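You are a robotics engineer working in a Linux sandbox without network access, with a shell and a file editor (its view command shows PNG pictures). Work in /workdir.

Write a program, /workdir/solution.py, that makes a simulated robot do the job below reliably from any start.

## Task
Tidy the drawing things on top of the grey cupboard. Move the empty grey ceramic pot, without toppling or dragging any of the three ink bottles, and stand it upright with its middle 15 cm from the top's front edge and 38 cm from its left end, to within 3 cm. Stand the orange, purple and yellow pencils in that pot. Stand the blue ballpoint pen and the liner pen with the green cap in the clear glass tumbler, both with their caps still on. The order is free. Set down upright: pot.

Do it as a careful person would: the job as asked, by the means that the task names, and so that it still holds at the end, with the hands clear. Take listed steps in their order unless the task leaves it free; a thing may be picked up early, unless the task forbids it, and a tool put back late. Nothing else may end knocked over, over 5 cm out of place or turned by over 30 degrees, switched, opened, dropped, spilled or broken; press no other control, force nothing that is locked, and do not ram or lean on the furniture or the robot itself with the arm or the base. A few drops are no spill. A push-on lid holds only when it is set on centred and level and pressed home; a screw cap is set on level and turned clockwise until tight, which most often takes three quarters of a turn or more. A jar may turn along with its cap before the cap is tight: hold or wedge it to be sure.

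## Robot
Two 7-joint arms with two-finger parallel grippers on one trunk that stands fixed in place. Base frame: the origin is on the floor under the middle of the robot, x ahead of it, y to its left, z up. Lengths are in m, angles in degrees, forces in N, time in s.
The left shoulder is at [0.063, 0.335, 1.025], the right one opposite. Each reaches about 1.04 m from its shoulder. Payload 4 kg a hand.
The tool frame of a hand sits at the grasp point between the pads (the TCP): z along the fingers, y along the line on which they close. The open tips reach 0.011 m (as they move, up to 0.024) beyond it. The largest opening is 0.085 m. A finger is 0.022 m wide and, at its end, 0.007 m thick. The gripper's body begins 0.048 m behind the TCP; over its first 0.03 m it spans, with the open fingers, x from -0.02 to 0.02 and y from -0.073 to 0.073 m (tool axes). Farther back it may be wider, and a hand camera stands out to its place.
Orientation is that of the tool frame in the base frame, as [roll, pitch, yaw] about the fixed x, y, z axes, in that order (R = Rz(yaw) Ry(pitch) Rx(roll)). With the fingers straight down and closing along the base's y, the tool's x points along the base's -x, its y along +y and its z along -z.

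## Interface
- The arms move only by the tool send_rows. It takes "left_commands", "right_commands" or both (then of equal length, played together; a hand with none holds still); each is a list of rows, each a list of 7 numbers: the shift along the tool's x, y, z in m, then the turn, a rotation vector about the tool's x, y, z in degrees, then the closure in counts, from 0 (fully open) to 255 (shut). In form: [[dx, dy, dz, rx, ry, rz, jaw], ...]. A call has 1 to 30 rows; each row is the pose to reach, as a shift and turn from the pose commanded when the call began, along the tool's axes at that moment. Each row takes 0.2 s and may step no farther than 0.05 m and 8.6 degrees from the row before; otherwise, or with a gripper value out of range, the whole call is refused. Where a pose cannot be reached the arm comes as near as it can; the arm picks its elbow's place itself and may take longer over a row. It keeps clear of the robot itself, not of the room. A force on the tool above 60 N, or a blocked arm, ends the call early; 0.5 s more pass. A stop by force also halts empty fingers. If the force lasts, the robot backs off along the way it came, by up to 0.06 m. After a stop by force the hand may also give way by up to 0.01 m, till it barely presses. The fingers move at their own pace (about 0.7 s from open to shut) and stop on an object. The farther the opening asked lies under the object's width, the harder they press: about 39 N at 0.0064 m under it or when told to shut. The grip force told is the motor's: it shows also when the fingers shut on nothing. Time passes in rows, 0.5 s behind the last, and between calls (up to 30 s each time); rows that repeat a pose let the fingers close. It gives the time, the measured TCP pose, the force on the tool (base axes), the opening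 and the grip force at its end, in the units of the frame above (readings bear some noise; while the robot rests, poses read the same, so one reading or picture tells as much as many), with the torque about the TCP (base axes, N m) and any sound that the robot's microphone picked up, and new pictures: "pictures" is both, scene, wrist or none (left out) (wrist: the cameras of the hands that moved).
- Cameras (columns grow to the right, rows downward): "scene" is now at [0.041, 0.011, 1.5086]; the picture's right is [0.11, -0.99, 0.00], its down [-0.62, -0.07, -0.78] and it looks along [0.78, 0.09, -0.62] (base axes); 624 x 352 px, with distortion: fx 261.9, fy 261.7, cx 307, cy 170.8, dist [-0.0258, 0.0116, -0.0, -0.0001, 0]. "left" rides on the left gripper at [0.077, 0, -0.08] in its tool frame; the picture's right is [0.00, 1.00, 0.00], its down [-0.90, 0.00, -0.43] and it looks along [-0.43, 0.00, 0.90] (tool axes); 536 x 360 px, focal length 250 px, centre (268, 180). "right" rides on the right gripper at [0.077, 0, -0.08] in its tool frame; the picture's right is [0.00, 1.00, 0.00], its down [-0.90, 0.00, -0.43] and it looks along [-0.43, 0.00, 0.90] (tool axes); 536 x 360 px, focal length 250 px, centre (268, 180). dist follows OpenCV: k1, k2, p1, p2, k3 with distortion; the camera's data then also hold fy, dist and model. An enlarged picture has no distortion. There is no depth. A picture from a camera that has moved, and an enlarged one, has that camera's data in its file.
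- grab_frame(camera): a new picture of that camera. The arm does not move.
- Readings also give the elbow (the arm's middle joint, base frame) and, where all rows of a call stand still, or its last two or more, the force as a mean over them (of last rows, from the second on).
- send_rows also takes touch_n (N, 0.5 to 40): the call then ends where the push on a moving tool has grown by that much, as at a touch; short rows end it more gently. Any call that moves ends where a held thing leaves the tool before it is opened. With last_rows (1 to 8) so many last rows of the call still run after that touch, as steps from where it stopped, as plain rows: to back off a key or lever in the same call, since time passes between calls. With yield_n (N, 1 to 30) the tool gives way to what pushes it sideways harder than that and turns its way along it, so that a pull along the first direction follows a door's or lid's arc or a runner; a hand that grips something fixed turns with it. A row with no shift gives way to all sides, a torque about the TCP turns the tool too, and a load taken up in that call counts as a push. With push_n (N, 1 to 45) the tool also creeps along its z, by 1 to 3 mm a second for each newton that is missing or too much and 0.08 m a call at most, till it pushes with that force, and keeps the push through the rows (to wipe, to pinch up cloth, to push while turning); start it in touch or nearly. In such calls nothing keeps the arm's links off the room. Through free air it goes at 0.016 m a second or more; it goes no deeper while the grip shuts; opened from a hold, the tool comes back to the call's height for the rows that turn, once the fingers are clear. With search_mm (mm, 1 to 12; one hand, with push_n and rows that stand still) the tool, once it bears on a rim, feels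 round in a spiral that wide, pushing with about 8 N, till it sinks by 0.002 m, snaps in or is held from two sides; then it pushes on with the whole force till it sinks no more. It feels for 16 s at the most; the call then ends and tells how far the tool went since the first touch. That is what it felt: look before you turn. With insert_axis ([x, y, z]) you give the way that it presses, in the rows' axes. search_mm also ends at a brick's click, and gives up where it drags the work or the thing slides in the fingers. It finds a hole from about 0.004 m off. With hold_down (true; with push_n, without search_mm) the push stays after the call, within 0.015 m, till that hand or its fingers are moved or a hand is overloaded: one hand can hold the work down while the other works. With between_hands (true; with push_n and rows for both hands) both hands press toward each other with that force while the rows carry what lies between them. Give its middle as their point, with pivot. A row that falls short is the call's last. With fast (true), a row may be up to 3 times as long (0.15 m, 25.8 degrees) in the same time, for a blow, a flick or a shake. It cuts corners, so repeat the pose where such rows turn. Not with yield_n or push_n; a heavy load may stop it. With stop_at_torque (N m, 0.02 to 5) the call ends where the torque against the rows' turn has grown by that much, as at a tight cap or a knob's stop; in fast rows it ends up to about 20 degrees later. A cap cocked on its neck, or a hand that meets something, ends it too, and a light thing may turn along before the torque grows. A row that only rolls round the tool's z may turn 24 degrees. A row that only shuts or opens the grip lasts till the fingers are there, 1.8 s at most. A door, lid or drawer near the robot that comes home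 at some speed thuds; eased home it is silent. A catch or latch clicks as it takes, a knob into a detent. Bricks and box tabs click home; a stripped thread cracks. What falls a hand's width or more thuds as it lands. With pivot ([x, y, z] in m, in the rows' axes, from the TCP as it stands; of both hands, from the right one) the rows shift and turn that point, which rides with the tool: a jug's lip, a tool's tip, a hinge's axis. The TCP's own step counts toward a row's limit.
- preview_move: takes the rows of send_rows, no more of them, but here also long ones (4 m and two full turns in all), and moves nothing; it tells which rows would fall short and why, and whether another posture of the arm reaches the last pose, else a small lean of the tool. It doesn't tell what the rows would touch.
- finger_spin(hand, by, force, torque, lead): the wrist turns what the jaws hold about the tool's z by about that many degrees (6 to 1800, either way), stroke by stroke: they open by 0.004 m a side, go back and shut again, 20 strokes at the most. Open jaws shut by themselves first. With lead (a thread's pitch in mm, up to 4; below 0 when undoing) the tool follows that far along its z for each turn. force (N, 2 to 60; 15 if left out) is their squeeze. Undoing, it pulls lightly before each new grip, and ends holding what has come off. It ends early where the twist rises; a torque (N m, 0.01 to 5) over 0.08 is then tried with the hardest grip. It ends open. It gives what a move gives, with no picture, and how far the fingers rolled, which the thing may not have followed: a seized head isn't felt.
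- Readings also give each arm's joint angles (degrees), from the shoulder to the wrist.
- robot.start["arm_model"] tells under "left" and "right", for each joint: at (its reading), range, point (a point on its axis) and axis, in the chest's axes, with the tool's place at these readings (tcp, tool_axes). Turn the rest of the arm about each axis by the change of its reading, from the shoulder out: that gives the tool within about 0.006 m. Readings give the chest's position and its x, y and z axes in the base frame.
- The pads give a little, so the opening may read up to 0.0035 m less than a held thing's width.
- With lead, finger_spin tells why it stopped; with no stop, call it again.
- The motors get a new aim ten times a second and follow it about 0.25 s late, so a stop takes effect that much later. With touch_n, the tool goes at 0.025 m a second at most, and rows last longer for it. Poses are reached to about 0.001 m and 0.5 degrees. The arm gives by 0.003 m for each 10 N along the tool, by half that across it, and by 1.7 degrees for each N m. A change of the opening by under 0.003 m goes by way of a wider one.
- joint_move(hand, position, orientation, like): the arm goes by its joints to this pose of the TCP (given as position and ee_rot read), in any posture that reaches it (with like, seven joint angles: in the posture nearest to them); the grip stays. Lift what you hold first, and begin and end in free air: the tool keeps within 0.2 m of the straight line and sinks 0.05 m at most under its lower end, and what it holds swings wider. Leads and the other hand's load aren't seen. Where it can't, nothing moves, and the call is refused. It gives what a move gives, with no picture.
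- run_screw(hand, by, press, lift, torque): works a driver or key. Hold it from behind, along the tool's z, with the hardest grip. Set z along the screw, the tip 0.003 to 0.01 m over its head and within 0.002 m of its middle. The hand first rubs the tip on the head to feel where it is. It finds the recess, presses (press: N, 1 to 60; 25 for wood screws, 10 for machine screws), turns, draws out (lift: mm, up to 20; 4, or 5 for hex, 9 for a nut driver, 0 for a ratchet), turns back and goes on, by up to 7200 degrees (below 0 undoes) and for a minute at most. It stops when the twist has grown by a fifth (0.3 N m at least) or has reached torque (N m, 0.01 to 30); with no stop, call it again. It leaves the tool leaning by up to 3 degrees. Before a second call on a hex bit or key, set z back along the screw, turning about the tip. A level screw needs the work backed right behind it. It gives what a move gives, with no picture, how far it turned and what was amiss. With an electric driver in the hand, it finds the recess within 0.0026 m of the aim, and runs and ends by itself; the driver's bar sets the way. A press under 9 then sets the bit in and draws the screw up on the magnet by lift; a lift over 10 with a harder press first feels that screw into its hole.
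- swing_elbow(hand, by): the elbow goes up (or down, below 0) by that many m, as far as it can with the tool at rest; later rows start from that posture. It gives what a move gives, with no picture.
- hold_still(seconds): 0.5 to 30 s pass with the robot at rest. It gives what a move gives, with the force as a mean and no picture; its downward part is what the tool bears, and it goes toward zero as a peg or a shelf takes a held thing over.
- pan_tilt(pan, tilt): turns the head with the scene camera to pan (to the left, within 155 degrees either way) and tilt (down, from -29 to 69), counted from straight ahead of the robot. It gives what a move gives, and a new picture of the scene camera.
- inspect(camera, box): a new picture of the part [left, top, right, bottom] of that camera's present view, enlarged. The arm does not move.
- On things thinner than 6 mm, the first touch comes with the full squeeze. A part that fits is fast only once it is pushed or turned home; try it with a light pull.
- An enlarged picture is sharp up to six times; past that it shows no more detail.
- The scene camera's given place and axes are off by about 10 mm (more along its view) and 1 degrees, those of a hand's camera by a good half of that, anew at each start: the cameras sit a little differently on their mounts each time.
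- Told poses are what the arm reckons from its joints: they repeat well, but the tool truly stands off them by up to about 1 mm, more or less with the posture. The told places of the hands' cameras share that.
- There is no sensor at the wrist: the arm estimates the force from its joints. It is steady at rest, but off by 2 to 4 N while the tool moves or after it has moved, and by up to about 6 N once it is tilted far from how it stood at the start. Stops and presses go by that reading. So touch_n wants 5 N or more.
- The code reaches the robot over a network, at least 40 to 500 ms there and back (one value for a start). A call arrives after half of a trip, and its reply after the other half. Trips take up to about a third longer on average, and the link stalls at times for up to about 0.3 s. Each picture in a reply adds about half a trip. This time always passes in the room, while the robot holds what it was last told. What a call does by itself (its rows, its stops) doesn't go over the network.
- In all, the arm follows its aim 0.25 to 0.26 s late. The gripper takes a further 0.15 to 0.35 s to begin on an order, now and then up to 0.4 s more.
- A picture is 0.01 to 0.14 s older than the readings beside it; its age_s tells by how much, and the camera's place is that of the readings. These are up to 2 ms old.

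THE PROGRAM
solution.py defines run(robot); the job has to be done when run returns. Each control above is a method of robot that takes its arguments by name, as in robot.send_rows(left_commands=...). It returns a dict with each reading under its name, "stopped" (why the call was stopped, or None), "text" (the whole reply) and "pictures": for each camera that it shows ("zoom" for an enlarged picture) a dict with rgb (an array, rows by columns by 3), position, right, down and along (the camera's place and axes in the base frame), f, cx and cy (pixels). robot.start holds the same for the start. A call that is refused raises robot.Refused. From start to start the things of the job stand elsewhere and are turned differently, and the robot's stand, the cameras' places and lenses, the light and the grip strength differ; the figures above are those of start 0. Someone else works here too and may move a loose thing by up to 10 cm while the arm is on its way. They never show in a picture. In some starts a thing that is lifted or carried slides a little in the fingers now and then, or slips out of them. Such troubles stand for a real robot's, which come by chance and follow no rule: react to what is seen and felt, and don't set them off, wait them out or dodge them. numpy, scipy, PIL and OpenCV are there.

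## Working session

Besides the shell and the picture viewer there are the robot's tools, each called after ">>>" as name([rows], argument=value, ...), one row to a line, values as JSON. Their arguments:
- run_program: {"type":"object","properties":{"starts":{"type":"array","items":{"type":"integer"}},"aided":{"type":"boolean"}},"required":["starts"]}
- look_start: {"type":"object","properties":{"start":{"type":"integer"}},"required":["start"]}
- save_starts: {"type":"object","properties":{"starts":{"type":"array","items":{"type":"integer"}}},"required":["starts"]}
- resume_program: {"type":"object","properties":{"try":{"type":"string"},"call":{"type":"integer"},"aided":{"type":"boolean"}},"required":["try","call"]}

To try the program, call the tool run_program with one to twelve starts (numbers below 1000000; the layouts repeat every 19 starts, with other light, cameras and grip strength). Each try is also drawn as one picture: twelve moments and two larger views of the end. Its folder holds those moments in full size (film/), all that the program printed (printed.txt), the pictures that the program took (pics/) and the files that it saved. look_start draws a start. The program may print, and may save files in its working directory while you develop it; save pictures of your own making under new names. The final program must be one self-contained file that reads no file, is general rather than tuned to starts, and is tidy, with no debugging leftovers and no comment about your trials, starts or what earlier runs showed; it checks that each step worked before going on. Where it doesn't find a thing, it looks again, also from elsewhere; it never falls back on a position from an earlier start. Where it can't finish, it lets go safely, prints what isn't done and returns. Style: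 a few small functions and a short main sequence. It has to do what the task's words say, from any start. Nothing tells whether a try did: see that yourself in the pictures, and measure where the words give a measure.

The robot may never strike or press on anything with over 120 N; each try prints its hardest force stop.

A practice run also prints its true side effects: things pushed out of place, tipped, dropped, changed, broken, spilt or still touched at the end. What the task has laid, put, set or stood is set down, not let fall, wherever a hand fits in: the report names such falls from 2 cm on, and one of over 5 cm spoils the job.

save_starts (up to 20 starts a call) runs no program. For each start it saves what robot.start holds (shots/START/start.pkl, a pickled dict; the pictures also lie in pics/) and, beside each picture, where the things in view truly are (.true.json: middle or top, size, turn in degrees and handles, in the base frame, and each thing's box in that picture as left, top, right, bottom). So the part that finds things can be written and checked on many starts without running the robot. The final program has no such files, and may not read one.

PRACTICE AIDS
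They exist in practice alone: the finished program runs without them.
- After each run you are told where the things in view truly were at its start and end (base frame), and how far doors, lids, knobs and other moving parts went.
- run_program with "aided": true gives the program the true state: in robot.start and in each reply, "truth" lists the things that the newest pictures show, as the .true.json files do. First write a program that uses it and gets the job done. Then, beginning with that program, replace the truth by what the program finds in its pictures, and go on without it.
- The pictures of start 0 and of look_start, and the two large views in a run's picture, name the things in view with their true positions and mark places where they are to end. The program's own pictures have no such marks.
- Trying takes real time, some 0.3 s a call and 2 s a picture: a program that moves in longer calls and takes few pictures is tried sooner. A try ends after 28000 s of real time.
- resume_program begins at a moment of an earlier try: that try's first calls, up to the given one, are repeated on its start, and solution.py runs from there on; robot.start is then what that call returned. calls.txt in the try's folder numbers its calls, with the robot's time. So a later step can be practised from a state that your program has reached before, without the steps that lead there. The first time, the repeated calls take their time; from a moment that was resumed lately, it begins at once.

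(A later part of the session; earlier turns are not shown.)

>>> run_program(starts=[42,45,47,49,53,41])

```text
start 42: the program ran to its end; ended at 488 s after 271 calls; force stops 0; side effects: none; picture: runs/024_start42/film.png
truly, at the start (base frame, m): pen pot middle [0.83, 0.02, 0.945], turned 180.0 degrees; art cupboard top top [0.755, 0.0, 0.9], turned -90.0 degrees; coloured pencil middle [0.727, -0.11, 0.903], turned -90.0 degrees; coloured pencil middle [0.727, -0.17, 0.903], turned -90.0 degrees; coloured pencil middle [0.721, -0.23, 0.903], turned -90.0 degrees; liner pen middle [0.714, 0.13, 0.904], turned -90.0 degrees; brush glass middle [0.946, 0.016, 0.946], turned 179.0 degrees; ballpoint pen middle [0.65, 0.283, 0.904], turned -90.0 degrees; red ink bottle middle [0.83, 0.09, 0.93], turned 180.0 degrees; blue ink bottle middle [0.83, -0.05, 0.93], turned 180.0 degrees; brown ink bottle middle [0.83, -0.11, 0.93], turned 180.0 degrees
truly, at the end (base frame, m): pen pot middle [0.675, -0.004, 0.945], turned 180.0 degrees; art cupboard top top [0.755, 0.0, 0.9], turned -90.0 degrees; coloured pencil middle [0.69, 0.015, 0.979], turned 144.0 degrees; coloured pencil middle [0.651, -0.002, 0.98], turned 140.0 degrees; coloured pencil middle [0.671, -0.027, 0.974], turned 110.0 degrees; liner pen middle [0.954, 0.044, 0.982], turned 38.0 degrees; brush glass middle [0.946, 0.016, 0.946], turned 179.0 degrees; ballpoint pen middle [0.947, 0.002, 0.969], turned 144.0 degrees; red ink bottle middle [0.83, 0.09, 0.93], turned 180.0 degrees; blue ink bottle middle [0.83, -0.05, 0.93], turned 180.0 degrees; brown ink bottle middle [0.83, -0.11, 0.93], turned 180.0 degrees; ink bottle cap middle [0.65, -0.6, 0.937], turned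 -90.0 degrees; black ink bottle middle [0.65, -0.6, 0.91], turned -90.0 degrees; spray bottle trigger middle [0.83, -0.214, 1.125], turned to -0.0 degrees (shut 0.0, open 20.0); spray bottle middle [0.83, -0.25, 1.035], turned -90.0 degrees
truly, parts that move: spray bottle trigger turns from 0 (shut) to 20 (open) degrees: -0 at the start, -0 to -0 on the way, -0 at the end
SHUFFLED [0.676 0.057 0.902] [0.673 0.056 0.991]
All done.

start 45: the program ran to its end; ended at 581 s after 290 calls; force stops 0; side effects: none; picture: runs/024_start45/film.png
truly, at the start (base frame, m): pen pot middle [0.78, 0.02, 0.945], turned 180.0 degrees; art cupboard top top [0.705, 0.0, 0.9], turned -90.0 degrees; coloured pencil middle [0.677, -0.11, 0.903], turned -90.0 degrees; coloured pencil middle [0.677, -0.17, 0.903], turned -90.0 degrees; coloured pencil middle [0.671, -0.23, 0.903], turned -90.0 degrees; liner pen middle [0.664, 0.13, 0.904], turned -90.0 degrees; brush glass middle [0.89, 0.297, 0.946], turned 85.0 degrees; ballpoint pen middle [0.6, 0.283, 0.904], turned -90.0 degrees; red ink bottle middle [0.78, 0.09, 0.93], turned 180.0 degrees; blue ink bottle middle [0.78, -0.05, 0.93], turned 180.0 degrees; brown ink bottle middle [0.78, -0.11, 0.93], turned 180.0 degrees
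truly, at the end (base frame, m): pen pot middle [0.622, 0.002, 0.945], turned -179.0 degrees; art cupboard top top [0.705, 0.0, 0.9], turned -90.0 degrees; coloured pencil middle [0.642, 0.015, 0.98], turned -176.0 degrees; coloured pencil middle [0.63, -0.02, 0.979], turned 116.0 degrees; coloured pencil middle [0.606, 0.019, 0.974], turned 173.0 degrees; liner pen middle [0.862, 0.288, 0.983], turned 99.0 degrees; brush glass middle [0.89, 0.297, 0.946], turned 85.0 degrees; ballpoint pen middle [0.894, 0.284, 0.969], turned -167.0 degrees; red ink bottle middle [0.78, 0.09, 0.93], turned 180.0 degrees; blue ink bottle middle [0.78, -0.05, 0.93], turned 180.0 degrees; brown ink bottle middle [0.78, -0.11, 0.93], turned 180.0 degrees; ink bottle cap middle [0.6, -0.6, 0.937], turned -90.0 degrees; spray bottle trigger middle [0.78, -0.214, 1.125], turned to -0.0 degrees (shut 0.0, open 20.0); black ink bottle middle [0.6, -0.6, 0.91], turned -90.0 degrees; spray bottle middle [0.78, -0.25, 1.035], turned -90.0 degrees
truly, parts that move: spray bottle trigger turns from 0 (shut) to 20 (open) degrees: -0 at the start, -0 to -0 on the way, -0 at the end
SHUFFLED [0.579 0.064 0.903] [0.583 0.061 0.992]
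All done.

start 47: the program ran to its end; ended at 445 s after 267 calls; force stops 0; side effects: none; picture: runs/024_start47/film.png
truly, at the start (base frame, m): pen pot middle [0.78, 0.07, 0.945], turned 180.0 degrees; art cupboard top top [0.705, 0.05, 0.9], turned -90.0 degrees; coloured pencil middle [0.677, -0.06, 0.903], turned -90.0 degrees; coloured pencil middle [0.677, -0.12, 0.903], turned -90.0 degrees; coloured pencil middle [0.671, -0.18, 0.903], turned -90.0 degrees; liner pen middle [0.664, 0.18, 0.904], turned -90.0 degrees; brush glass middle [0.786, 0.258, 0.946], turned -22.0 degrees; ballpoint pen middle [0.6, 0.333, 0.904], turned -90.0 degrees; red ink bottle middle [0.78, 0.14, 0.93], turned 180.0 degrees; blue ink bottle middle [0.78, 0.0, 0.93], turned 180.0 degrees; brown ink bottle middle [0.78, -0.06, 0.93], turned 180.0 degrees; spray bottle trigger middle [0.78, -0.164, 1.125], turned to -0.0 degrees (shut 0.0, open 20.0)
truly, at the end (base frame, m): pen pot middle [0.624, 0.05, 0.945], turned -180.0 degrees; art cupboard top top [0.705, 0.05, 0.9], turned -90.0 degrees; coloured pencil middle [0.637, 0.07, 0.979], turned 154.0 degrees; coloured pencil middle [0.599, 0.05, 0.98], turned 144.0 degrees; coloured pencil middle [0.632, 0.029, 0.974], turned 178.0 degrees; liner pen middle [0.814, 0.255, 0.982], turned 56.0 degrees; brush glass middle [0.786, 0.258, 0.946], turned -22.0 degrees; ballpoint pen middle [0.789, 0.244, 0.97], turned -170.0 degrees; red ink bottle middle [0.78, 0.14, 0.93], turned 180.0 degrees; blue ink bottle middle [0.78, 0.0, 0.93], turned 180.0 degrees; brown ink bottle middle [0.78, -0.06, 0.93], turned 180.0 degrees; ink bottle cap middle [0.6, -0.55, 0.937], turned -90.0 degrees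; black ink bottle middle [0.6, -0.55, 0.91], turned -90.0 degrees; spray bottle trigger middle [0.78, -0.164, 1.125], turned to -0.0 degrees (shut 0.0, open 20.0); spray bottle middle [0.78, -0.2, 1.035], turned -90.0 degrees; pen cap middle [0.811, 0.205, 1.026], turned -170.0 degrees
truly, parts that move: spray bottle trigger turns from 0 (shut) to 20 (open) degrees: -0 at the start, -0 to -0 on the way, -0 at the end
SHUFFLED [0.539 0.016 0.901] [0.54  0.015 0.99 ]
All done.

start 49: the program ran to its end; ended at 496 s after 264 calls; force stops 0; side effects: none; picture: runs/024_start49/film.png
truly, at the start (base frame, m): pen pot middle [0.83, 0.07, 0.945], turned 180.0 degrees; art cupboard top top [0.755, 0.05, 0.9], turned -90.0 degrees; coloured pencil middle [0.727, -0.06, 0.903], turned -90.0 degrees; coloured pencil middle [0.727, -0.12, 0.903], turned -90.0 degrees; coloured pencil middle [0.721, -0.18, 0.903], turned -90.0 degrees; liner pen middle [0.714, 0.18, 0.904], turned -90.0 degrees; brush glass middle [0.875, 0.308, 0.946], turned 58.0 degrees; ballpoint pen middle [0.65, 0.333, 0.904], turned -90.0 degrees; red ink bottle middle [0.83, 0.14, 0.93], turned 180.0 degrees; blue ink bottle middle [0.83, 0.0, 0.93], turned 180.0 degrees; brown ink bottle middle [0.83, -0.06, 0.93], turned 180.0 degrees
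truly, at the end (base frame, m): pen pot middle [0.676, 0.046, 0.945], turned 179.0 degrees; art cupboard top top [0.755, 0.05, 0.9], turned -90.0 degrees; coloured pencil middle [0.691, 0.063, 0.979], turned 138.0 degrees; coloured pencil middle [0.683, 0.023, 0.979], turned 145.0 degrees; coloured pencil middle [0.652, 0.048, 0.975], turned 144.0 degrees; liner pen middle [0.904, 0.31, 0.982], turned 61.0 degrees; brush glass middle [0.875, 0.308, 0.946], turned 58.0 degrees; ballpoint pen middle [0.878, 0.294, 0.969], turned -173.0 degrees; red ink bottle middle [0.83, 0.14, 0.93], turned 180.0 degrees; blue ink bottle middle [0.83, 0.0, 0.93], turned 180.0 degrees; brown ink bottle middle [0.83, -0.06, 0.93], turned 180.0 degrees; ink bottle cap middle [0.65, -0.55, 0.937], turned -90.0 degrees; black ink bottle middle [0.65, -0.55, 0.91], turned -90.0 degrees; spray bottle trigger middle [0.83, -0.164, 1.125], turned to -0.0 degrees (shut 0.0, open 20.0); spray bottle middle [0.83, -0.2, 1.035], turned -90.0 degrees
truly, parts that move: spray bottle trigger turns from 0 (shut) to 20 (open) degrees: -0 at the start, -0 to -0 on the way, -0 at the end
SHUFFLED [0.624 0.103 0.903] [0.622 0.101 0.992]
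All done.

start 53: the program ran to its end; ended at 474 s after 267 calls; force stops 0; side effects: none; picture: runs/024_start53/film.png
truly, at the start (base frame, m): pen pot middle [0.78, -0.03, 0.945], turned -180.0 degrees; art cupboard top top [0.705, -0.05, 0.9], turned -90.0 degrees; coloured pencil middle [0.677, -0.16, 0.903], turned -90.0 degrees; coloured pencil middle [0.677, -0.22, 0.903], turned -90.0 degrees; coloured pencil middle [0.672, -0.28, 0.903], turned -90.0 degrees; liner pen middle [0.664, 0.08, 0.904], turned -90.0 degrees; brush glass middle [0.838, 0.148, 0.946], turned 92.0 degrees; ballpoint pen middle [0.6, 0.233, 0.904], turned -90.0 degrees; red ink bottle middle [0.78, 0.04, 0.93], turned 180.0 degrees; blue ink bottle middle [0.78, -0.1, 0.93], turned 180.0 degrees; brown ink bottle middle [0.78, -0.16, 0.93], turned 180.0 degrees; spray bottle trigger middle [0.78, -0.263, 1.125], turned to -0.0 degrees (shut 0.0, open 20.0); pen cap middle [0.601, 0.305, 0.905], turned -90.0 degrees; spray bottle middle [0.78, -0.3, 1.035], turned -90.0 degrees
truly, at the end (base frame, m): pen pot middle [0.621, -0.054, 0.945], turned 179.0 degrees; art cupboard top top [0.705, -0.05, 0.9], turned -90.0 degrees; coloured pencil middle [0.634, -0.034, 0.979], turned 132.0 degrees; coloured pencil middle [0.596, -0.054, 0.98], turned 97.0 degrees; coloured pencil middle [0.638, -0.049, 0.97], turned 91.0 degrees; liner pen middle [0.866, 0.156, 0.982], turned 25.0 degrees; brush glass middle [0.838, 0.148, 0.946], turned 92.0 degrees; ballpoint pen middle [0.842, 0.135, 0.969], turned 157.0 degrees; red ink bottle middle [0.78, 0.04, 0.93], turned 180.0 degrees; blue ink bottle middle [0.78, -0.1, 0.93], turned 180.0 degrees;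 brown ink bottle middle [0.78, -0.16, 0.93], turned 180.0 degrees; spray bottle trigger middle [0.78, -0.263, 1.125], turned to -0.0 degrees (shut 0.0, open 20.0); ink bottle cap middle [0.6, -0.65, 0.937], turned -90.0 degrees; spray bottle middle [0.78, -0.3, 1.035], turned -90.0 degrees; black ink bottle middle [0.6, -0.65, 0.91], turned -90.0 degrees
truly, parts that move: spray bottle trigger turns from 0 (shut) to 20 (open) degrees: -0 at the start, -0 to -0 on the way, -0 at the end
SHUFFLED [ 0.702 -0.032  0.901] [ 0.699 -0.033  0.99 ]
All done.

start 41: the program ran to its end; ended at 465 s after 267 calls; force stops 0; side effects: none; picture: runs/024_start41/film.png
truly, at the start (base frame, m): pen pot middle [0.78, 0.02, 0.945], turned -180.0 degrees; art cupboard top top [0.705, 0.0, 0.9], turned -90.0 degrees; coloured pencil middle [0.677, -0.11, 0.903], turned -90.0 degrees; coloured pencil middle [0.677, -0.17, 0.903], turned -90.0 degrees; coloured pencil middle [0.672, -0.23, 0.903], turned -90.0 degrees; liner pen middle [0.664, 0.13, 0.904], turned -90.0 degrees; brush glass middle [0.891, 0.073, 0.946], turned -54.0 degrees; ballpoint pen middle [0.6, 0.283, 0.904], turned -90.0 degrees; red ink bottle middle [0.78, 0.09, 0.93], turned 180.0 degrees; blue ink bottle middle [0.78, -0.05, 0.93], turned 180.0 degrees; brown ink bottle middle [0.78, -0.11, 0.93], turned 180.0 degrees; pen cap middle [0.601, 0.355, 0.905], turned -90.0 degrees; spray bottle trigger middle [0.78, -0.213, 1.125], turned to -0.0 degrees (shut 0.0, open 20.0)
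truly, at the end (base frame, m): pen pot middle [0.625, -0.003, 0.945], turned 172.0 degrees; art cupboard top top [0.705, 0.0, 0.9], turned -90.0 degrees; coloured pencil middle [0.643, 0.012, 0.979], turned 126.0 degrees; coloured pencil middle [0.603, -0.012, 0.98], turned 92.0 degrees; coloured pencil middle [0.637, -0.022, 0.974], turned 127.0 degrees; liner pen middle [0.862, 0.07, 0.983], turned 20.0 degrees; brush glass middle [0.891, 0.073, 0.946], turned -54.0 degrees; ballpoint pen middle [0.893, 0.06, 0.969], turned 142.0 degrees; red ink bottle middle [0.78, 0.09, 0.93], turned 180.0 degrees; blue ink bottle middle [0.78, -0.05, 0.93], turned 180.0 degrees; brown ink bottle middle [0.78, -0.11, 0.93], turned 180.0 degrees; ink bottle cap middle [0.6, -0.6, 0.937], turned -90.0 degrees; spray bottle trigger middle [0.78, -0.213, 1.125], turned to -0.0 degrees (shut 0.0, open 20.0); black ink bottle middle [0.6, -0.6, 0.91], turned -90.0 degrees; spray bottle middle [0.78, -0.25, 1.035], turned -90.0 degrees
truly, parts that move: spray bottle trigger turns from 0 (shut) to 20 (open) degrees: -0 at the start, -0 to -0 on the way, -0 at the end
SHUFFLED [ 0.605 -0.067  0.905] [ 0.604 -0.069  0.994]
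All done.
```

```bash
cd /workdir && cat build.sh && ./build.sh final && wc -l solution.py && awk 'length>120' solution.py | wc -l && grep -n "note\b\|note(\|truth\|pickle\|open(" solution.py | head
```

```text
#!/bin/sh
# build.sh dev|final|chaos "SEED, MOVES, DROPS"
cd /workdir
case "$1" in
final) cat src/*.py | grep -v '^ *note(' | grep -v ': note(' > solution.py;;
chaos) cat src/*.py dev/footer.py dev/chaos.py > solution.py; echo "SEED, MOVES, DROPS = $2" >> solution.py;;
*) cat src/*.py dev/footer.py > solution.py;;
esac
python -m py_compile solution.py && wc -l solution.py
967 solution.py
967 solution.py
0
```

```bash
cd /workdir && ls && ls src dev && sed -n 1,330p solution.py
```

```text
__pycache__
build.sh
dev
pics
runs
shots
solution.py
src
start0
dev:
b_see_old.py
c_arm_old.py
cal_1.pkl
cal_12.pkl
cal_14.pkl
cal_15.pkl
cal_17.pkl
cal_2.pkl
cal_3.pkl
cal_4.pkl
cal_6.pkl
cal_8.pkl
chaos.py
data.py
exp.py
fake.py
footer.py
kin.py
loaded.py
m.png
m_a.png
m_b.png
mont.py
new_bottles.py
o1.txt
o2.txt
proto1.py
replay.py
s0.png
s1.png
s2.png
s3.png
s4.png
s5.png
s6.png
src_v1
src_v2
src_v3
src_v4
t_bias.py
t_cal.py
t_find.py
t_held.py
t_ik.py
t_ink.py
t_ink2.py
t_ink3.py
t_lean.py
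t_lean2.py
t_park.py
t_rel.py
t_stand.py
t_stress.py
t_troubles.py

src:
a_head.py
b_see.py
c_arm.py
d_scene.py
e_job.py
"""Tidies the drawing things on the grey cupboard.

The hand cameras and the head camera are calibrated against each other on the things themselves.
The pot is carried low to its place. Each pen and pencil is picked up near one end, turned upright,
lowered to the bottom of its holder and leant on the rim. Every step is checked by sight or touch.
"""
from contextlib import contextmanager, suppress
from dataclasses import dataclass
from functools import partial
from itertools import product

import cv2
import numpy as np
from scipy.optimize import least_squares
from scipy.spatial.transform import Rotation

UP = np.array([0.0, 0.0, 1.0])
POT_FROM_FRONT, POT_FROM_LEFT = 0.15, 0.38
LEANS = tuple(range(-150, 181, 30))     # ways to lean a pen on a rim, in degrees from where the fingers point


class Setback(Exception):
    """A step did not work out; the hands are empty and it may be tried again."""


# ---------------------------------------------------------------- the things and their shapes

@dataclass(frozen=True)
class Cup:
    name: str
    radius: float       # of the middle of the rim
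    height: float
    wall: float
    bottom: float       # height of the inside bottom
    rim: str            # the shade in which the rim stands out


@dataclass(frozen=True)
class Stick:
    """A pen or pencil. Distances run from its head, the end that should finish on top."""
    name: str
    cup: Cup
    length: float
    radius: float
    bands: tuple            # (shade, from, to, radius, weight); the first is the most telling
    barrel: tuple           # from and to where it may be pinched, clear of its cap and point
    leans: tuple = LEANS    # those that suit it


@dataclass(frozen=True)
class Bottle:
    count: int
    shape: tuple        # (radius, height) of the upright cylinders that cover it
    label: tuple        # (shade, radius, lower edge, upper edge)


POT = Cup("pot", 0.0325, 0.089, 0.005, 0.004, "glaze")
GLASS = Cup("glass tumbler", 0.0385, 0.090, 0.003, 0.010, "dark")


def pencil(colour, length):
    bands = ((colour, 0.020, length, 0.0038, 0.88), ("wood", 0.007, 0.018, 0.003, 0.12))
    return Stick(colour + " pencil", POT, length, 0.0036, bands, (0.030, length - 0.018))


# The ballpoint goes in first and leans away from the hand, so that its cap cannot catch on a finger.
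STICKS = (
    Stick("ballpoint pen", GLASS, 0.163, 0.004,
          (("blue", 0.0, 0.038, 0.0055, 0.6), ("ink", 0.055, 0.150, 0.002, 0.4)), (0.053, 0.133), (-30, -60, 60)),
    Stick("liner pen", GLASS, 0.1355, 0.0045,
          (("green", 0.0985, 0.1355, 0.0048, 0.45), ("white", 0.005, 0.0985, 0.0045, 0.4),
           ("green", 0.0, 0.005, 0.0045, 0.15)), (0.018, 0.084)),
    pencil("orange", 0.154), pencil("purple", 0.154), pencil("yellow", 0.143))
INK_BOTTLES = Bottle(3, ((0.025, 0.045), (0.015, 0.060)), ("white", 0.025, 0.008, 0.030))
SPRAY_BOTTLE = Bottle(1, ((0.062, 0.275),), ("warm", 0.033, 0.018, 0.102))


# ---------------------------------------------------------------- geometry

def unit(v):
    return v / np.linalg.norm(v, axis=-1, keepdims=True)


def heading(angle):
    return np.stack([np.cos(angle), np.sin(angle), np.zeros_like(angle)], -1)


def bearing(direction):
    return np.arctan2(direction[1], direction[0])


def turn(vector):
    return cv2.Rodrigues(np.asarray(vector, float))[0]


def turn_vector(matrix):
    return Rotation.from_matrix(matrix).as_rotvec()


def least_turn(direction, onto):
    return Rotation.align_vectors(onto, direction)[0].as_matrix()


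def angle_between(axes, other_axes):
    return np.arccos(np.clip((np.sum(axes * other_axes) - 1) / 2, -1, 1))


def grid(*axes):
    return np.stack(np.meshgrid(*axes, indexing="ij"), -1).reshape(-1, len(axes))


def at_height(xy, z):
    return np.concatenate([xy[..., :2], np.full(xy.shape[:-1] + (1,), z)], -1)


def ramp(x, low, high):
    return np.clip((x - low) / (high - low), 0, 1)


def climb(score, seeds, steps, starts=4):
    """Pattern search from the best distinct seeds. Gives the peaks as (parameters, score), best first."""
    values = np.concatenate([score(part) for part in np.array_split(seeds, len(seeds) // 4000 + 1)])
    moves = grid(*[(0, -step, step) for step in steps])
    peaks = []
    while len(peaks) < starts and values.max() > -np.inf:
        x, size = seeds[np.argmax(values)], 1.0
        values[(abs(seeds - x) < 5 * np.array(steps)).all(axis=1)] = -np.inf
        while size > 0.1:
            near = score(x + size * moves)
            best = np.argmax(near) if near.max() > near[0] + 1e-5 else 0
            x, size = x + size * moves[best], size if best else size / 2
        peaks.append((x, float(near[0])))
    return sorted(peaks, key=lambda peak: -peak[1])


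# ---------------------------------------------------------------- pictures

HUES = {"orange": (22, 12), "wood": (30, 22), "yellow": (51, 13), "green": (140, 35), "blue": (229, 16),
        "purple": (270, 20)}


class Picture:
    """A white-balanced picture. mounts holds each camera's shift and turn from its told pose."""

    def __init__(self, data, camera, mounts):
        self.data, self.camera, self.mounts, self.shades = data, camera, mounts, {}
        rgb = cv2.GaussianBlur(data["rgb"].astype(np.float32), (0, 0), 0.7)
        greyish = (np.ptp(rgb, axis=2) < 0.3 * rgb.max(axis=2)) & (rgb.min(axis=2) > 50)
        self.rgb = rgb / np.median(rgb[greyish] if greyish.any() else rgb.reshape(-1, 3) + 1, axis=0)

    def pose(self):
        axes = np.array([self.data[key] for key in ("right", "down", "along")], float).T
        mount = self.mounts[self.camera]
        return self.data["position"] + axes @ mount[:3], axes @ turn(mount[3:])

    def project(self, points):
        eye, axes = self.pose()
        local = (points - eye) @ axes
        return self.data["f"] * local[..., :2] / np.maximum(local[..., 2:], 1e-3) + (self.data["cx"], self.data["cy"])

    def sample(self, image, points):
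        """The image's values where the points appear; not a number outside the picture."""
        pixels = (self.project(points) - 0.5).astype(np.float32).reshape(-1, 2)
        rows = np.resize(pixels, (len(pixels) // 1000 + 1, 1000, 2))
        values = cv2.remap(image, rows, None, cv2.INTER_LINEAR, borderValue=np.nan)
        return values.ravel()[:len(pixels)].reshape(points.shape[:-1])

    def shade(self, name):
        """How strongly each pixel has that shade."""
        if name not in self.shades:
            red, green, blue = cv2.split(self.rgb)
            hue, saturation, value = cv2.split(cv2.cvtColor(self.rgb, cv2.COLOR_RGB2HSV))
            if name in HUES:
                middle, width = HUES[name]
                full = 0.35 if name == "wood" else 0.6
                self.shades[name] = (ramp(abs(hue - middle), 1.4 * width, 0.6 * width)
                                     * ramp(saturation, 0.15, full) * ramp(value, 0.2, 0.45))
            else:
                self.shades[name] = {
                    "white": lambda: 1.5 * np.minimum(np.minimum(red, green), blue),
                    "ink": lambda: 4 * np.clip((blue - green) / (green + 0.2), -0.2, 0.3),
                    "glaze": lambda: 3 * (blue - 0.6 * red),
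                    "dark": lambda: -2 * np.log(green + 0.1),
                    "top": lambda: 8 * cv2.GaussianBlur((blue - red) / (green + 0.1), (0, 0), 1.5).clip(-0.15, 0.15),
                    "warm": lambda: 3 * (red - blue) / (red + 0.2),
                }[name]()
        return self.shades[name]

    def stands_out(self, shade, points, *references):
        """How far the points outdo all their reference points in that shade, from 0 to 1."""
        image = self.shade(shade)
        lead = self.sample(image, points) - np.max([self.sample(image, r) for r in references], axis=0)
        return np.tanh(1.5 * np.maximum(np.nan_to_num(lead), 0))


# ---------------------------------------------------------------- finding things in pictures

def agreed(matches):
    """High only where two of the pictures match; the thing may be hidden in the others."""
    return np.sqrt(np.sort(matches, axis=0)[-2:]).mean(axis=0) ** 2


def stick_match(picture, stick, heads, axes):
    """How well the stick fits the picture, for each position of its head and direction of its axis."""
    heads, axes, total = heads[:, None], axes[:, None], 0
    for shade, first, last, radius, weight in stick.bands:
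        inset = min(0.003, (last - first) / 3)
        along = heads + np.linspace(first + inset, last - inset, 6 if len(heads) > 100 else 24)[:, None] * axes
        aside = (radius + 0.0025) * unit(np.cross(axes, along - picture.pose()[0]))
        shaft = picture.stands_out(shade, along, along + aside, along - aside).mean(axis=1)
        ends = along[:, [0, -1]]
        blunt = picture.stands_out(shade, ends, ends + np.array([[-0.006], [0.006]]) * axes).mean(axis=1)
        total = total + weight * shaft * (0.7 + 0.3 * blunt)
    return total


def fit_stick(pictures, stick, pose, seeds, steps, doubt=0.0):
    """The best (head, axis) of those that pose(parameters) gives, and its match. doubt favours small parameters."""
    def match(x):
        return agreed([stick_match(p, stick, *pose(x)) for p in pictures]) - np.sum(doubt * abs(x), axis=1)

    x, score = climb(match, seeds, steps)[0]
    return pose(x), score


def thin_spots(pictures, shade, places):
    """Those of the places at which some picture shows a narrow patch of that shade."""
    ring = 0.012 * heading(np.arange(8) * np.pi / 4)
    spots = []
    for picture in pictures:
        image = picture.shade(shade)
        hits = places[picture.sample(image, places) > 0.3]
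        spots.append(hits[(picture.sample(image, hits[:, None] + ring) > 0.3).sum(axis=1) <= 3])
    return np.random.default_rng(0).permutation(np.concatenate(spots))[:200]


def find_lying(pictures, stick, top, places):
    """The stick lying on the top with its most telling band at one of the places."""
    shade, first, last = stick.bands[0][:3]

    def pose(x):
        return at_height(x, top + stick.radius) - (first + last) / 2 * heading(x[..., 2]), heading(x[..., 2])

    spots = thin_spots(pictures, shade, at_height(places, top + stick.radius))
    if not len(spots):
        return None, 0.0
    seeds = np.array([(*spot[:2], angle) for spot in spots for angle in np.radians(np.arange(0, 360, 5))])
    (head, axis), _ = fit_stick(pictures, stick, pose, seeds, (0.003, 0.003, 0.03))
    either_way = np.array([(*(head + (first + last) / 2 * axis)[:2], bearing(axis) + flip) for flip in (0, np.pi)])
    return fit_stick(pictures, stick, pose, either_way, (0.003, 0.003, 0.03))


def find_standing(pictures, stick, rim):
    """The stick standing in its cup, either way up: by where it meets the bottom and passes the rim."""
    cup = stick.cup

    def within(xy):
        return xy / np.maximum(np.linalg.norm(xy, axis=-1, keepdims=True) / cup.radius, 1)

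    def pose(x, head_up):
        foot = rim + at_height(within(x[..., :2]), cup.bottom - cup.height)
        up = unit(rim + at_height(within(x[..., 2:]), 0) - foot)
        return (foot + stick.length * up, -up) if head_up else (foot, up)

    def inside(step):
        points = grid(*[np.arange(-0.035, 0.036, step)] * 2)
        return points[np.linalg.norm(points, axis=1) < cup.radius]

    seeds = np.array([(*foot, *passing) for foot, passing in product(inside(0.014), inside(0.005))])
    steps = (0.004, 0.004, 0.002, 0.002)
    fits = [fit_stick(pictures, stick, partial(pose, head_up=head_up), seeds, steps) for head_up in (True, False)]
    return max(fits, key=lambda fit: fit[1])


def find_stick(pictures, stick, top, places, rim):
    """The (head, axis) of the stick, lying on the top or standing in its cup; None if it is not seen."""
    lying, lying_match = find_lying(pictures, stick, top, places)
    if lying_match < 0.5 and rim is not None:
        standing, match = find_standing(pictures, stick, rim)
        if match > max(0.25, 0.6 * lying_match):
            return standing
    return lying if lying_match > 0.4 else None


def find_turned(pictures, stick, head, axis, pivot, normal):
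    """The stick after a small shift and a turn about the pivot, in the plane with that normal."""
    across = np.cross(normal, axis)

    def pose(x):
        turned = np.cos(x[..., 2:]) * axis + np.sin(x[..., 2:]) * across
        return head + pivot * axis + x[..., :1] * across + (x[..., 1:2] - pivot) * turned, turned

    seeds = grid(np.linspace(-0.012, 0.012, 7), np.linspace(-0.03, 0.03, 7), np.radians(np.arange(-60, 61, 2)))
    return fit_stick(pictures, stick, pose, seeds, (0.002, 0.004, 0.02), doubt=np.array([2, 1, 0.12]))


def find_cup(pictures, cup, rim_height, places):
    """Gives the middle of the cup's rim, at that height over one of the places, and its match."""
    def match(x):
        spokes = heading(np.linspace(0, 2 * np.pi, 16 if len(x) > 100 else 64, endpoint=False))
        rim = at_height(x, rim_height)[:, None] + cup.radius * spokes
        aside = (cup.wall / 2 + 0.003) * spokes
        return agreed([np.sqrt(p.stands_out(cup.rim, rim, rim + aside, rim - aside)).mean(axis=1) for p in pictures])

    x, score = climb(match, places[:, :2], (0.002, 0.002), starts=6)[0]
    return at_height(x, rim_height), score


def find_bottles(pictures, bottle, top, places):
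    """The places of the bottles of that kind, told by the label round their side."""
    shade, radius, low, high = bottle.label

    def match(x, picture):
        foot = at_height(x, top)[:, None]
        near = unit(at_height(picture.pose()[0] - foot, 0))
        arc = np.linspace(-1.1, 1.1, 7)[:, None]
        side = foot + radius * (np.cos(arc) * near + np.sin(arc) * np.cross(UP, near))
        return np.mean([picture.stands_out(shade, side + (low + inset) * UP, side + (low - inset) * UP)
                        * picture.stands_out(shade, side + (high - inset) * UP, side + (high + inset) * UP)
                        for inset in (0.002, 0.005)], axis=(0, 2))

    found = []
    for x, score in climb(lambda x: agreed([match(x, p) for p in pictures]), places, (0.004, 0.004), starts=8):
        if score > 0.25 and all(np.linalg.norm(x - other) > 0.045 for other in found):
            found.append(x)
    return found[:bottle.count]


def find_edges(pictures, inside):
    """The front, right, back and left edge of the top, as outward normals and distances from the origin."""
```

```bash
cd /workdir && sed -n 330,660p solution.py
```

```text
    """The front, right, back and left edge of the top, as outward normals and distances from the origin."""
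    yaws, distances = np.radians(np.arange(-15, 16)), np.arange(0.08, 0.6, 0.003)

    def match(normal):
        line = inside + np.linspace(-0.18, 0.18, 13)[:, None] * np.cross(UP, normal)
        lines, total = line + distances[:, None, None] * normal, 0
        for picture, step in product(pictures, (0.003 * normal, 0.008 * normal)):
            looks_over_it = (lines - picture.pose()[0]) @ normal > 0
            total = total + np.where(looks_over_it, picture.stands_out("top", lines - step, lines + step),
                                     picture.stands_out("white", lines - step, lines + step))
        return total.mean(axis=1)

    normals = heading(yaws[:, None] + np.radians([180, -90, 0, 90]))
    matches = np.array([[match(normal) for normal in four] for four in normals])
    best = np.argmax(matches.max(axis=2).sum(axis=1))
    if matches[best].max(axis=1).min() < 2:
        raise Setback("an edge of the cupboard's top is not to be seen")
    colour_fringe = 0.005
    return normals[best], distances[matches[best].argmax(axis=1)] + colour_fringe + normals[best] @ inside


# ---------------------------------------------------------------- calibration

def sightings(pictures, top, places):
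    """Marks on the things as (picture, mark, height above the top, place as seen in that picture)."""
    seen = []
    for picture in pictures:
        for stick in STICKS:
            pose, score = find_lying([picture], stick, top, places)
            if score > 0.5:
                seen += [(picture, (stick, end), stick.radius, pose[0] + end * pose[1]) for end in (0, stick.length)]
        for cup in (POT, GLASS):
            rim, score = find_cup([picture], cup, top + cup.height, places)
            if score > 0.42:
                seen.append((picture, cup, cup.height, rim))
    return seen


def adjust_cameras(seen, mounts, top):
    """Bundle adjustment: corrects the mounts in place. Gives the top's height and the marks' places."""
    marks = list(dict.fromkeys(mark for _, mark, _, _ in seen))
    if len(marks) < 5:
        raise Setback("too few of the drawing things are to be seen")
    places = [np.median([place[:2] for _, other, _, place in seen if other == mark], axis=0) for mark in marks]
    pixels = [picture.project(place) for picture, _, _, place in seen]
    spread = np.concatenate([np.repeat((0.01, 0.017) if camera == "scene" else (0.006, 0.01), 3) for camera in mounts])

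    def misfit(x):
        mounts.update(zip(list(mounts), x[1:19].reshape(3, 6)))
        errors = [x[1:19] / spread]
        for (picture, mark, height, _), pixel in zip(seen, pixels):
            point = at_height(x[19:].reshape(-1, 2)[marks.index(mark)], x[0] + height)
            metres_per_pixel = np.linalg.norm(point - picture.pose()[0]) / picture.data["f"]
            errors.append((picture.project(point) - pixel) / (0.4 + 0.0005 / metres_per_pixel))
        return np.concatenate(errors)

    x = np.concatenate([[top], *mounts.values(), *places])
    for loss in ("soft_l1", "cauchy"):
        x = least_squares(misfit, x, loss=loss, f_scale=2.0, x_scale=0.01, max_nfev=40).x
    misfit(x)
    return x[0], x[19:].reshape(-1, 2)


# ---------------------------------------------------------------- the arms

OPEN, PINCH, LET_GO = 0.085, 0.028, 0.022       # finger openings
LOWEST_ELBOW = 1.2
NO_LOAD = np.zeros((0, 4))                      # a hand's load is given as spheres, like the hand itself
FINGERTIP = 0.020                               # how far a pinched stick lies beyond the tool's origin


def aim(azimuth, tilt, roll=0):
    """Tool axes with the fingers tilted from straight down toward the azimuth. Roll 180 puts the camera on top."""
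    return Rotation.from_euler("ZYZ", [azimuth, 180 - tilt, roll], degrees=True).as_matrix()


def hand_spheres(opening):
    """Spheres (x, y, z, radius) in the tool's frame that cover the hand and the wrist."""
    half, tip = opening / 2, 0.024 - 0.013 * (opening / OPEN) ** 2
    finger = [(x, half + 0.003, tip - back, 0.005) for x in (-0.006, 0.006) for back in (0.005, 0.015, 0.025)]
    finger += [(0, half + 0.009, tip - 0.037, 0.013), (0, half + 0.020, tip - 0.054, 0.013),
               (0, 0.6 * half + 0.035, tip - 0.073, 0.013), (0, 0.2 * half + 0.050, tip - 0.092, 0.013),
               (0, 0.5 * half + 0.010, -0.056, 0.018)]
    body = [(0, 0, z, 0.043) for z in (-0.105, -0.145, -0.185, -0.225, -0.265)] + [(0, 0, -0.315, 0.06)]
    body += [(0.077, 0, -0.095, 0.032), (-0.05, 0, -0.12, 0.03), *((0.06, y, -0.18, 0.03) for y in (-0.025, 0.025))]
    return np.concatenate([finger, np.multiply(finger, (1, -1, 1, 1)), body])


def stick_spheres(stick, head, axis):
    return np.array([(*(head + along * axis), stick.radius) for along in np.linspace(0, stick.length, 20)])


def placed(spheres, poses):
    """The spheres of the tool's frame as they lie in the base frame at each pose."""
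    return np.array([np.c_[position + spheres[:, :3] @ axes.T, spheres[:, 3]] for position, axes in poses])


def gaps(spheres, solids):
    """For each set of spheres, the least distance to the solids."""
    x, y, z, radius = np.moveaxis(spheres, -1, 0)[..., None]
    across = abs(np.hypot(x - solids[:, 0], y - solids[:, 1]) - solids[:, 2]) - solids[:, 3]
    upright = np.maximum(solids[:, 4] - z, z - solids[:, 5])
    return (np.hypot(np.maximum(across, 0), np.maximum(upright, 0)) - radius).min(axis=(-2, -1))


def straight(corners, axes, step):
    """Poses along the straight lines from corner to corner."""
    return [(corners[0], axes)] + [(a + k * (b - a), axes) for a, b in zip(corners, corners[1:])
                                   for k in np.linspace(0, 1, int(np.linalg.norm(b - a) / step) + 2)[1:]]


def paced(poses, step=0.025, angle=0.1):
    """Thins closely spaced poses to one for each row of a move."""
    kept = poses[:1]
    for position, axes in poses:
        if np.linalg.norm(position - kept[-1][0]) > step or angle_between(axes, kept[-1][1]) > angle:
            kept.append((position, axes))
    return kept[1:] + poses[-1:]


class Arm:
    """One arm: its latest readings and its plain moves. A pose is a pair of position and axes."""

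    def __init__(self, robot, side):
        self.robot, self.side, self.outward = robot, side, 1 if side == "left" else -1
        self.opening, self.load = OPEN, NO_LOAD
        self.read(robot.start)

    def read(self, reply):
        self.position, self.width = np.array(reply[self.side + "_position"]), reply[self.side + "_width"]
        self.axes = Rotation.from_euler("xyz", reply[self.side + "_ee_rot"], degrees=True).as_matrix()
        self.elbow, self.joints = reply[self.side + "_elbow"], np.array(reply[self.side + "_joint angles"])

    def is_at(self, position, axes, distance=0.005, angle=0.04):
        return np.linalg.norm(position - self.position) < distance and angle_between(axes, self.axes) < angle

    def is_stretched(self):
        return self.joints[3] < 12

    def holds(self):
        return self.opening == 0 and self.width > 0.003

    def spheres(self):
        return np.concatenate([hand_spheres(max(self.width, self.opening)), self.load])

    def rows(self, poses):
        jaw = round(255 * (1 - self.opening / OPEN))
        moves = [np.r_[(position - self.position) @ self.axes, np.degrees(turn_vector(self.axes.T @ axes))]
                 for position, axes in poses]
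        return {self.side + "_commands": [[*move.tolist(), jaw] for move in moves]}

    def can_follow(self, poses):
        text = self.robot.preview_move(**self.rows(paced(poses, 0.05, 0.25)[-30:]))["text"]
        return "every row is in reach" in text

    def follow(self, poses, **options):
        """Sends the hand through the poses. Tells whether it got to the end without being stopped."""
        for first in range(0, len(poses), 20):
            reply = self.robot.send_rows(**self.rows(poses[first:first + 20]), **options)
            self.read(reply)
            if reply["stopped"] or not self.is_at(*poses[first:first + 20][-1]):
                return False
        return True

    def sweep(self, poses):
        """Follows a way that turns the hand far, and keeps the elbow from sinking toward the furniture meanwhile."""
        for first in range(0, len(poses), 10):
            if not self.follow(poses[first:first + 10]):
                return False
            if self.elbow[2] < LOWEST_ELBOW:
                self.read(self.robot.swing_elbow(hand=self.side, by=LOWEST_ELBOW + 0.08 - self.elbow[2]))
        return True

    def go(self, *corners, axes=None, step=0.015):
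        """Moves the hand straight from corner to corner, after at most a slight turn."""
        if not self.follow(straight([self.position, *corners], self.axes if axes is None else axes, step)):
            raise Setback(f"the {self.side} hand was stopped on its way")

    def feel_down(self, depth, step=0.001, force=6):
        """Lowers the hand by up to that depth. Tells whether it met something."""
        return not self.follow(straight([self.position, self.position - depth * UP], self.axes, step), touch_n=force)

    def set_fingers(self, opening):
        self.opening = opening
        self.follow([(self.position, self.axes)])
        if opening:
            self.load = NO_LOAD

    def take_posture(self, position, axes, joints):
        """Goes to the pose by the joints, if need be in stages. That undoes the drift of the elbow and wrist."""
        pose = {"position": position.tolist(), "orientation": Rotation.from_matrix(axes).as_euler("xyz", True).tolist()}
        for share in (1, 0.5, 1, 0.3, 0.5, 1):
            if self.is_at(position, axes) and abs(joints - self.joints).max() < 20:
                return
            like = self.joints + share * (joints - self.joints)
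            with suppress(self.robot.Refused):
                self.read(self.robot.joint_move(hand=self.side, like=like.tolist(), **pose))


# ---------------------------------------------------------------- the cupboard's top

PARKED_JOINTS = [-10, 8, 45, 105, -65, 80, 110]
LEAST_CUP_MATCH = 0.22


def cheapest(options, count):
    """The first few of (cost, option) pairs by their cost."""
    return sorted(options, key=lambda pair: pair[0])[:count]


class Scene:
    """What is known of the cupboard's top and the things on it, and moves that keep clear of them."""

    def __init__(self, robot):
        self.robot, self.arms = robot, (Arm(robot, "left"), Arm(robot, "right"))
        self.mounts = {camera: np.zeros(6) for camera in ("left", "right", "scene")}
        self.head = Picture(robot.pan_tilt(pan=0, tilt=42)["pictures"]["scene"], "scene", self.mounts)
        self.top = 0.88                                                 # a worktop within reach, until measured
        self.normals, self.distances = heading(np.radians([180, -90, 0, 90])), np.array([-0.35, 0.55, 1.1, 0.55])
        self.bottles, self.rims, self.sticks = {}, {}, {}

    def pot_goal(self):
        xy = np.linalg.solve(self.normals[[0, 3], :2], self.distances[[0, 3]] - (POT_FROM_FRONT, POT_FROM_LEFT))
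        return at_height(xy, self.top)

    def room_for_pot(self):
        return np.array([(*self.pot_goal()[:2], 0, POT.radius + 0.008, 0, self.top + POT.height)])

    def places(self, step, margin=0.0):
        """Points all over the top."""
        points = grid(np.arange(0.2, 1.3, step), np.arange(-0.8, 0.8, step))
        return points[(points @ self.normals[:, :2].T < self.distances - margin).all(axis=1)]

    def hand_view(self, arm):
        return Picture(self.robot.grab_frame(camera=arm.side)["pictures"][arm.side], arm.side, self.mounts)

    def head_view(self, places, height):
        """An enlarged picture of the head camera that takes in the room over those places."""
        pixels = self.head.project(np.r_[at_height(places, self.top), at_height(places, self.top + height)])
        box = np.clip([pixels.min(axis=0) - 4, pixels.max(axis=0) + 4], 0, self.head.rgb.shape[1::-1])
        reply = self.robot.inspect(camera="scene", box=box.astype(int).ravel().tolist())
        return Picture(reply["pictures"]["zoom"], "scene", self.mounts)

    def tour(self):
        """Pictures from above with both hand cameras."""
        pictures = []
        for arm in self.arms:
            for x, z, axes in ((0.55, 1.18, aim(0, 8)), (0.63, 1.22, aim(-5 * arm.outward, 40, 180))):
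                self.travel(arm, (np.array([x, 0.17 * arm.outward, z]), axes))
                pictures.append(self.hand_view(arm))
            self.park(arm)
        return pictures

    def overview(self):
        """Pictures of the whole top from both parked hands and from the head."""
        for arm in self.arms:
            self.park(arm)
        return [*map(self.hand_view, self.arms), self.head_view(self.places(0.02), 0.18)]

    def calibrate(self):
        """Measures how the cameras sit, the height of the top and its edges."""
        pictures = self.tour() + self.overview()
        for _ in range(2):
            self.top, marks = adjust_cameras(sightings(pictures, self.top, self.places(0.003)), self.mounts, self.top)
        self.normals, self.distances = find_edges(pictures, at_height(np.median(marks, axis=0), self.top))

    def survey(self):
        """Finds all things afresh, and looks from more sides if one is missing."""
        pictures = self.overview()
        if not self.find_things(pictures):
            self.find_things(self.tour() + pictures)

    def find_things(self, pictures):
        places = self.places(0.003, -0.01)
        self.bottles = {kind: find_bottles(pictures, kind, self.top, places) for kind in (INK_BOTTLES, SPRAY_BOTTLE)}
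        cups = {cup: find_cup(pictures, cup, self.top + cup.height, places) for cup in (POT, GLASS)}
        self.rims = {cup: rim for cup, (rim, score) in cups.items() if score > LEAST_CUP_MATCH}
        poses = {stick: find_stick(pictures, stick, self.top, places, self.rims.get(stick.cup)) for stick in STICKS}
        self.sticks = {stick: pose for stick, pose in poses.items() if pose}
        return (len(self.rims) == 2 and len(self.sticks) == len(STICKS)
                and all(len(found) == kind.count for kind, found in self.bottles.items()))

    def stands(self, stick):
        return stick in self.sticks and abs(self.sticks[stick][1][2]) > 0.5

    def contents(self, cup):
        return [stick for stick in self.sticks if stick.cup == cup and self.stands(stick)]

    def shift_cup(self, cup, rim):
        """Updates the place of the cup and of what stands in it. Gives how far it has moved."""
        shift, self.rims[cup] = rim - self.rims[cup], rim
        for stick in self.contents(cup):
            self.sticks[stick] = self.sticks[stick][0] + shift, self.sticks[stick][1]
        return np.linalg.norm(shift)

    def refind_cup(self, cup, pictures):
        near = self.rims[cup][:2] + grid(*[np.arange(-0.12, 0.121, 0.003)] * 2)
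        rim, score = find_cup(pictures, cup, self.top + cup.height, near)
        if score < LEAST_CUP_MATCH:
            raise Setback(f"the {cup.name} is not where it was")
        return self.shift_cup(cup, rim)

    def solids(self, without=()):
        """The obstacles as upright tubes: x, y, radius, half the wall's thickness, lower and upper end."""
        solids = {"top": [(0, 0, 0, 9, 0, self.top)],
                  "wall": [(*(self.normals[2, :2] * (self.distances[2] + 99.01)), 0, 99, 0, 9)]}
        for kind, found in self.bottles.items():
            solids[kind] = [(*xy, 0, radius, 0, self.top + height) for xy in found for radius, height in kind.shape]
        for cup, (x, y, z) in self.rims.items():
            solids[cup] = [(x, y, cup.radius, cup.wall / 2, 0, z)]
        for stick, pose in self.sticks.items():
            solids[stick] = [(x, y, 0, r, z - r, z + r) for x, y, z, r in stick_spheres(stick, *pose)]
        return np.array([row for thing, rows in solids.items() if thing not in without for row in rows])

    def route(self, arm, poses):
        """A short way to the first pose that keeps the hand and its load clear and lets it go on through the rest."""
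        position, axes = poses[0]
        time = np.linspace(0, 1, 241)[:, None]
        progress, swell = ramp(time, 0.08, 0.92), ramp(np.minimum(time, 1 - time), 0, 0.25)
        swing = turn_vector(least_turn(arm.axes[:, 2], axes[:, 2]))
        roll = turn_vector((turn(swing) @ arm.axes).T @ axes)
        spheres, solids, ways = arm.spheres(), self.solids(), []
        for twist in (roll, roll - np.copysign(2 * np.pi, roll[2]) * UP):
            turns = [turn(share * swing) @ arm.axes @ turn(share * twist) for share in progress]
            options = []
            for back, up in product((0, 0.06, 0.12), (0, 0.03, 0.06, 0.1, 0.16)):
                way = list(zip(arm.position + progress * (position - arm.position) + swell * (-back, 0, up), turns))
                room = gaps(placed(spheres, way[::6]), solids)
                if room.min() > min(room[0], room[-1], 0.005) - 0.002:
                    crowding = np.sum(np.minimum(room - min(0.025, max(room[0], room[-1])), 0) ** 2)
                    options.append((2 * back + up + 0.05 * abs(twist[2]) + 200 * crowding, way))
```

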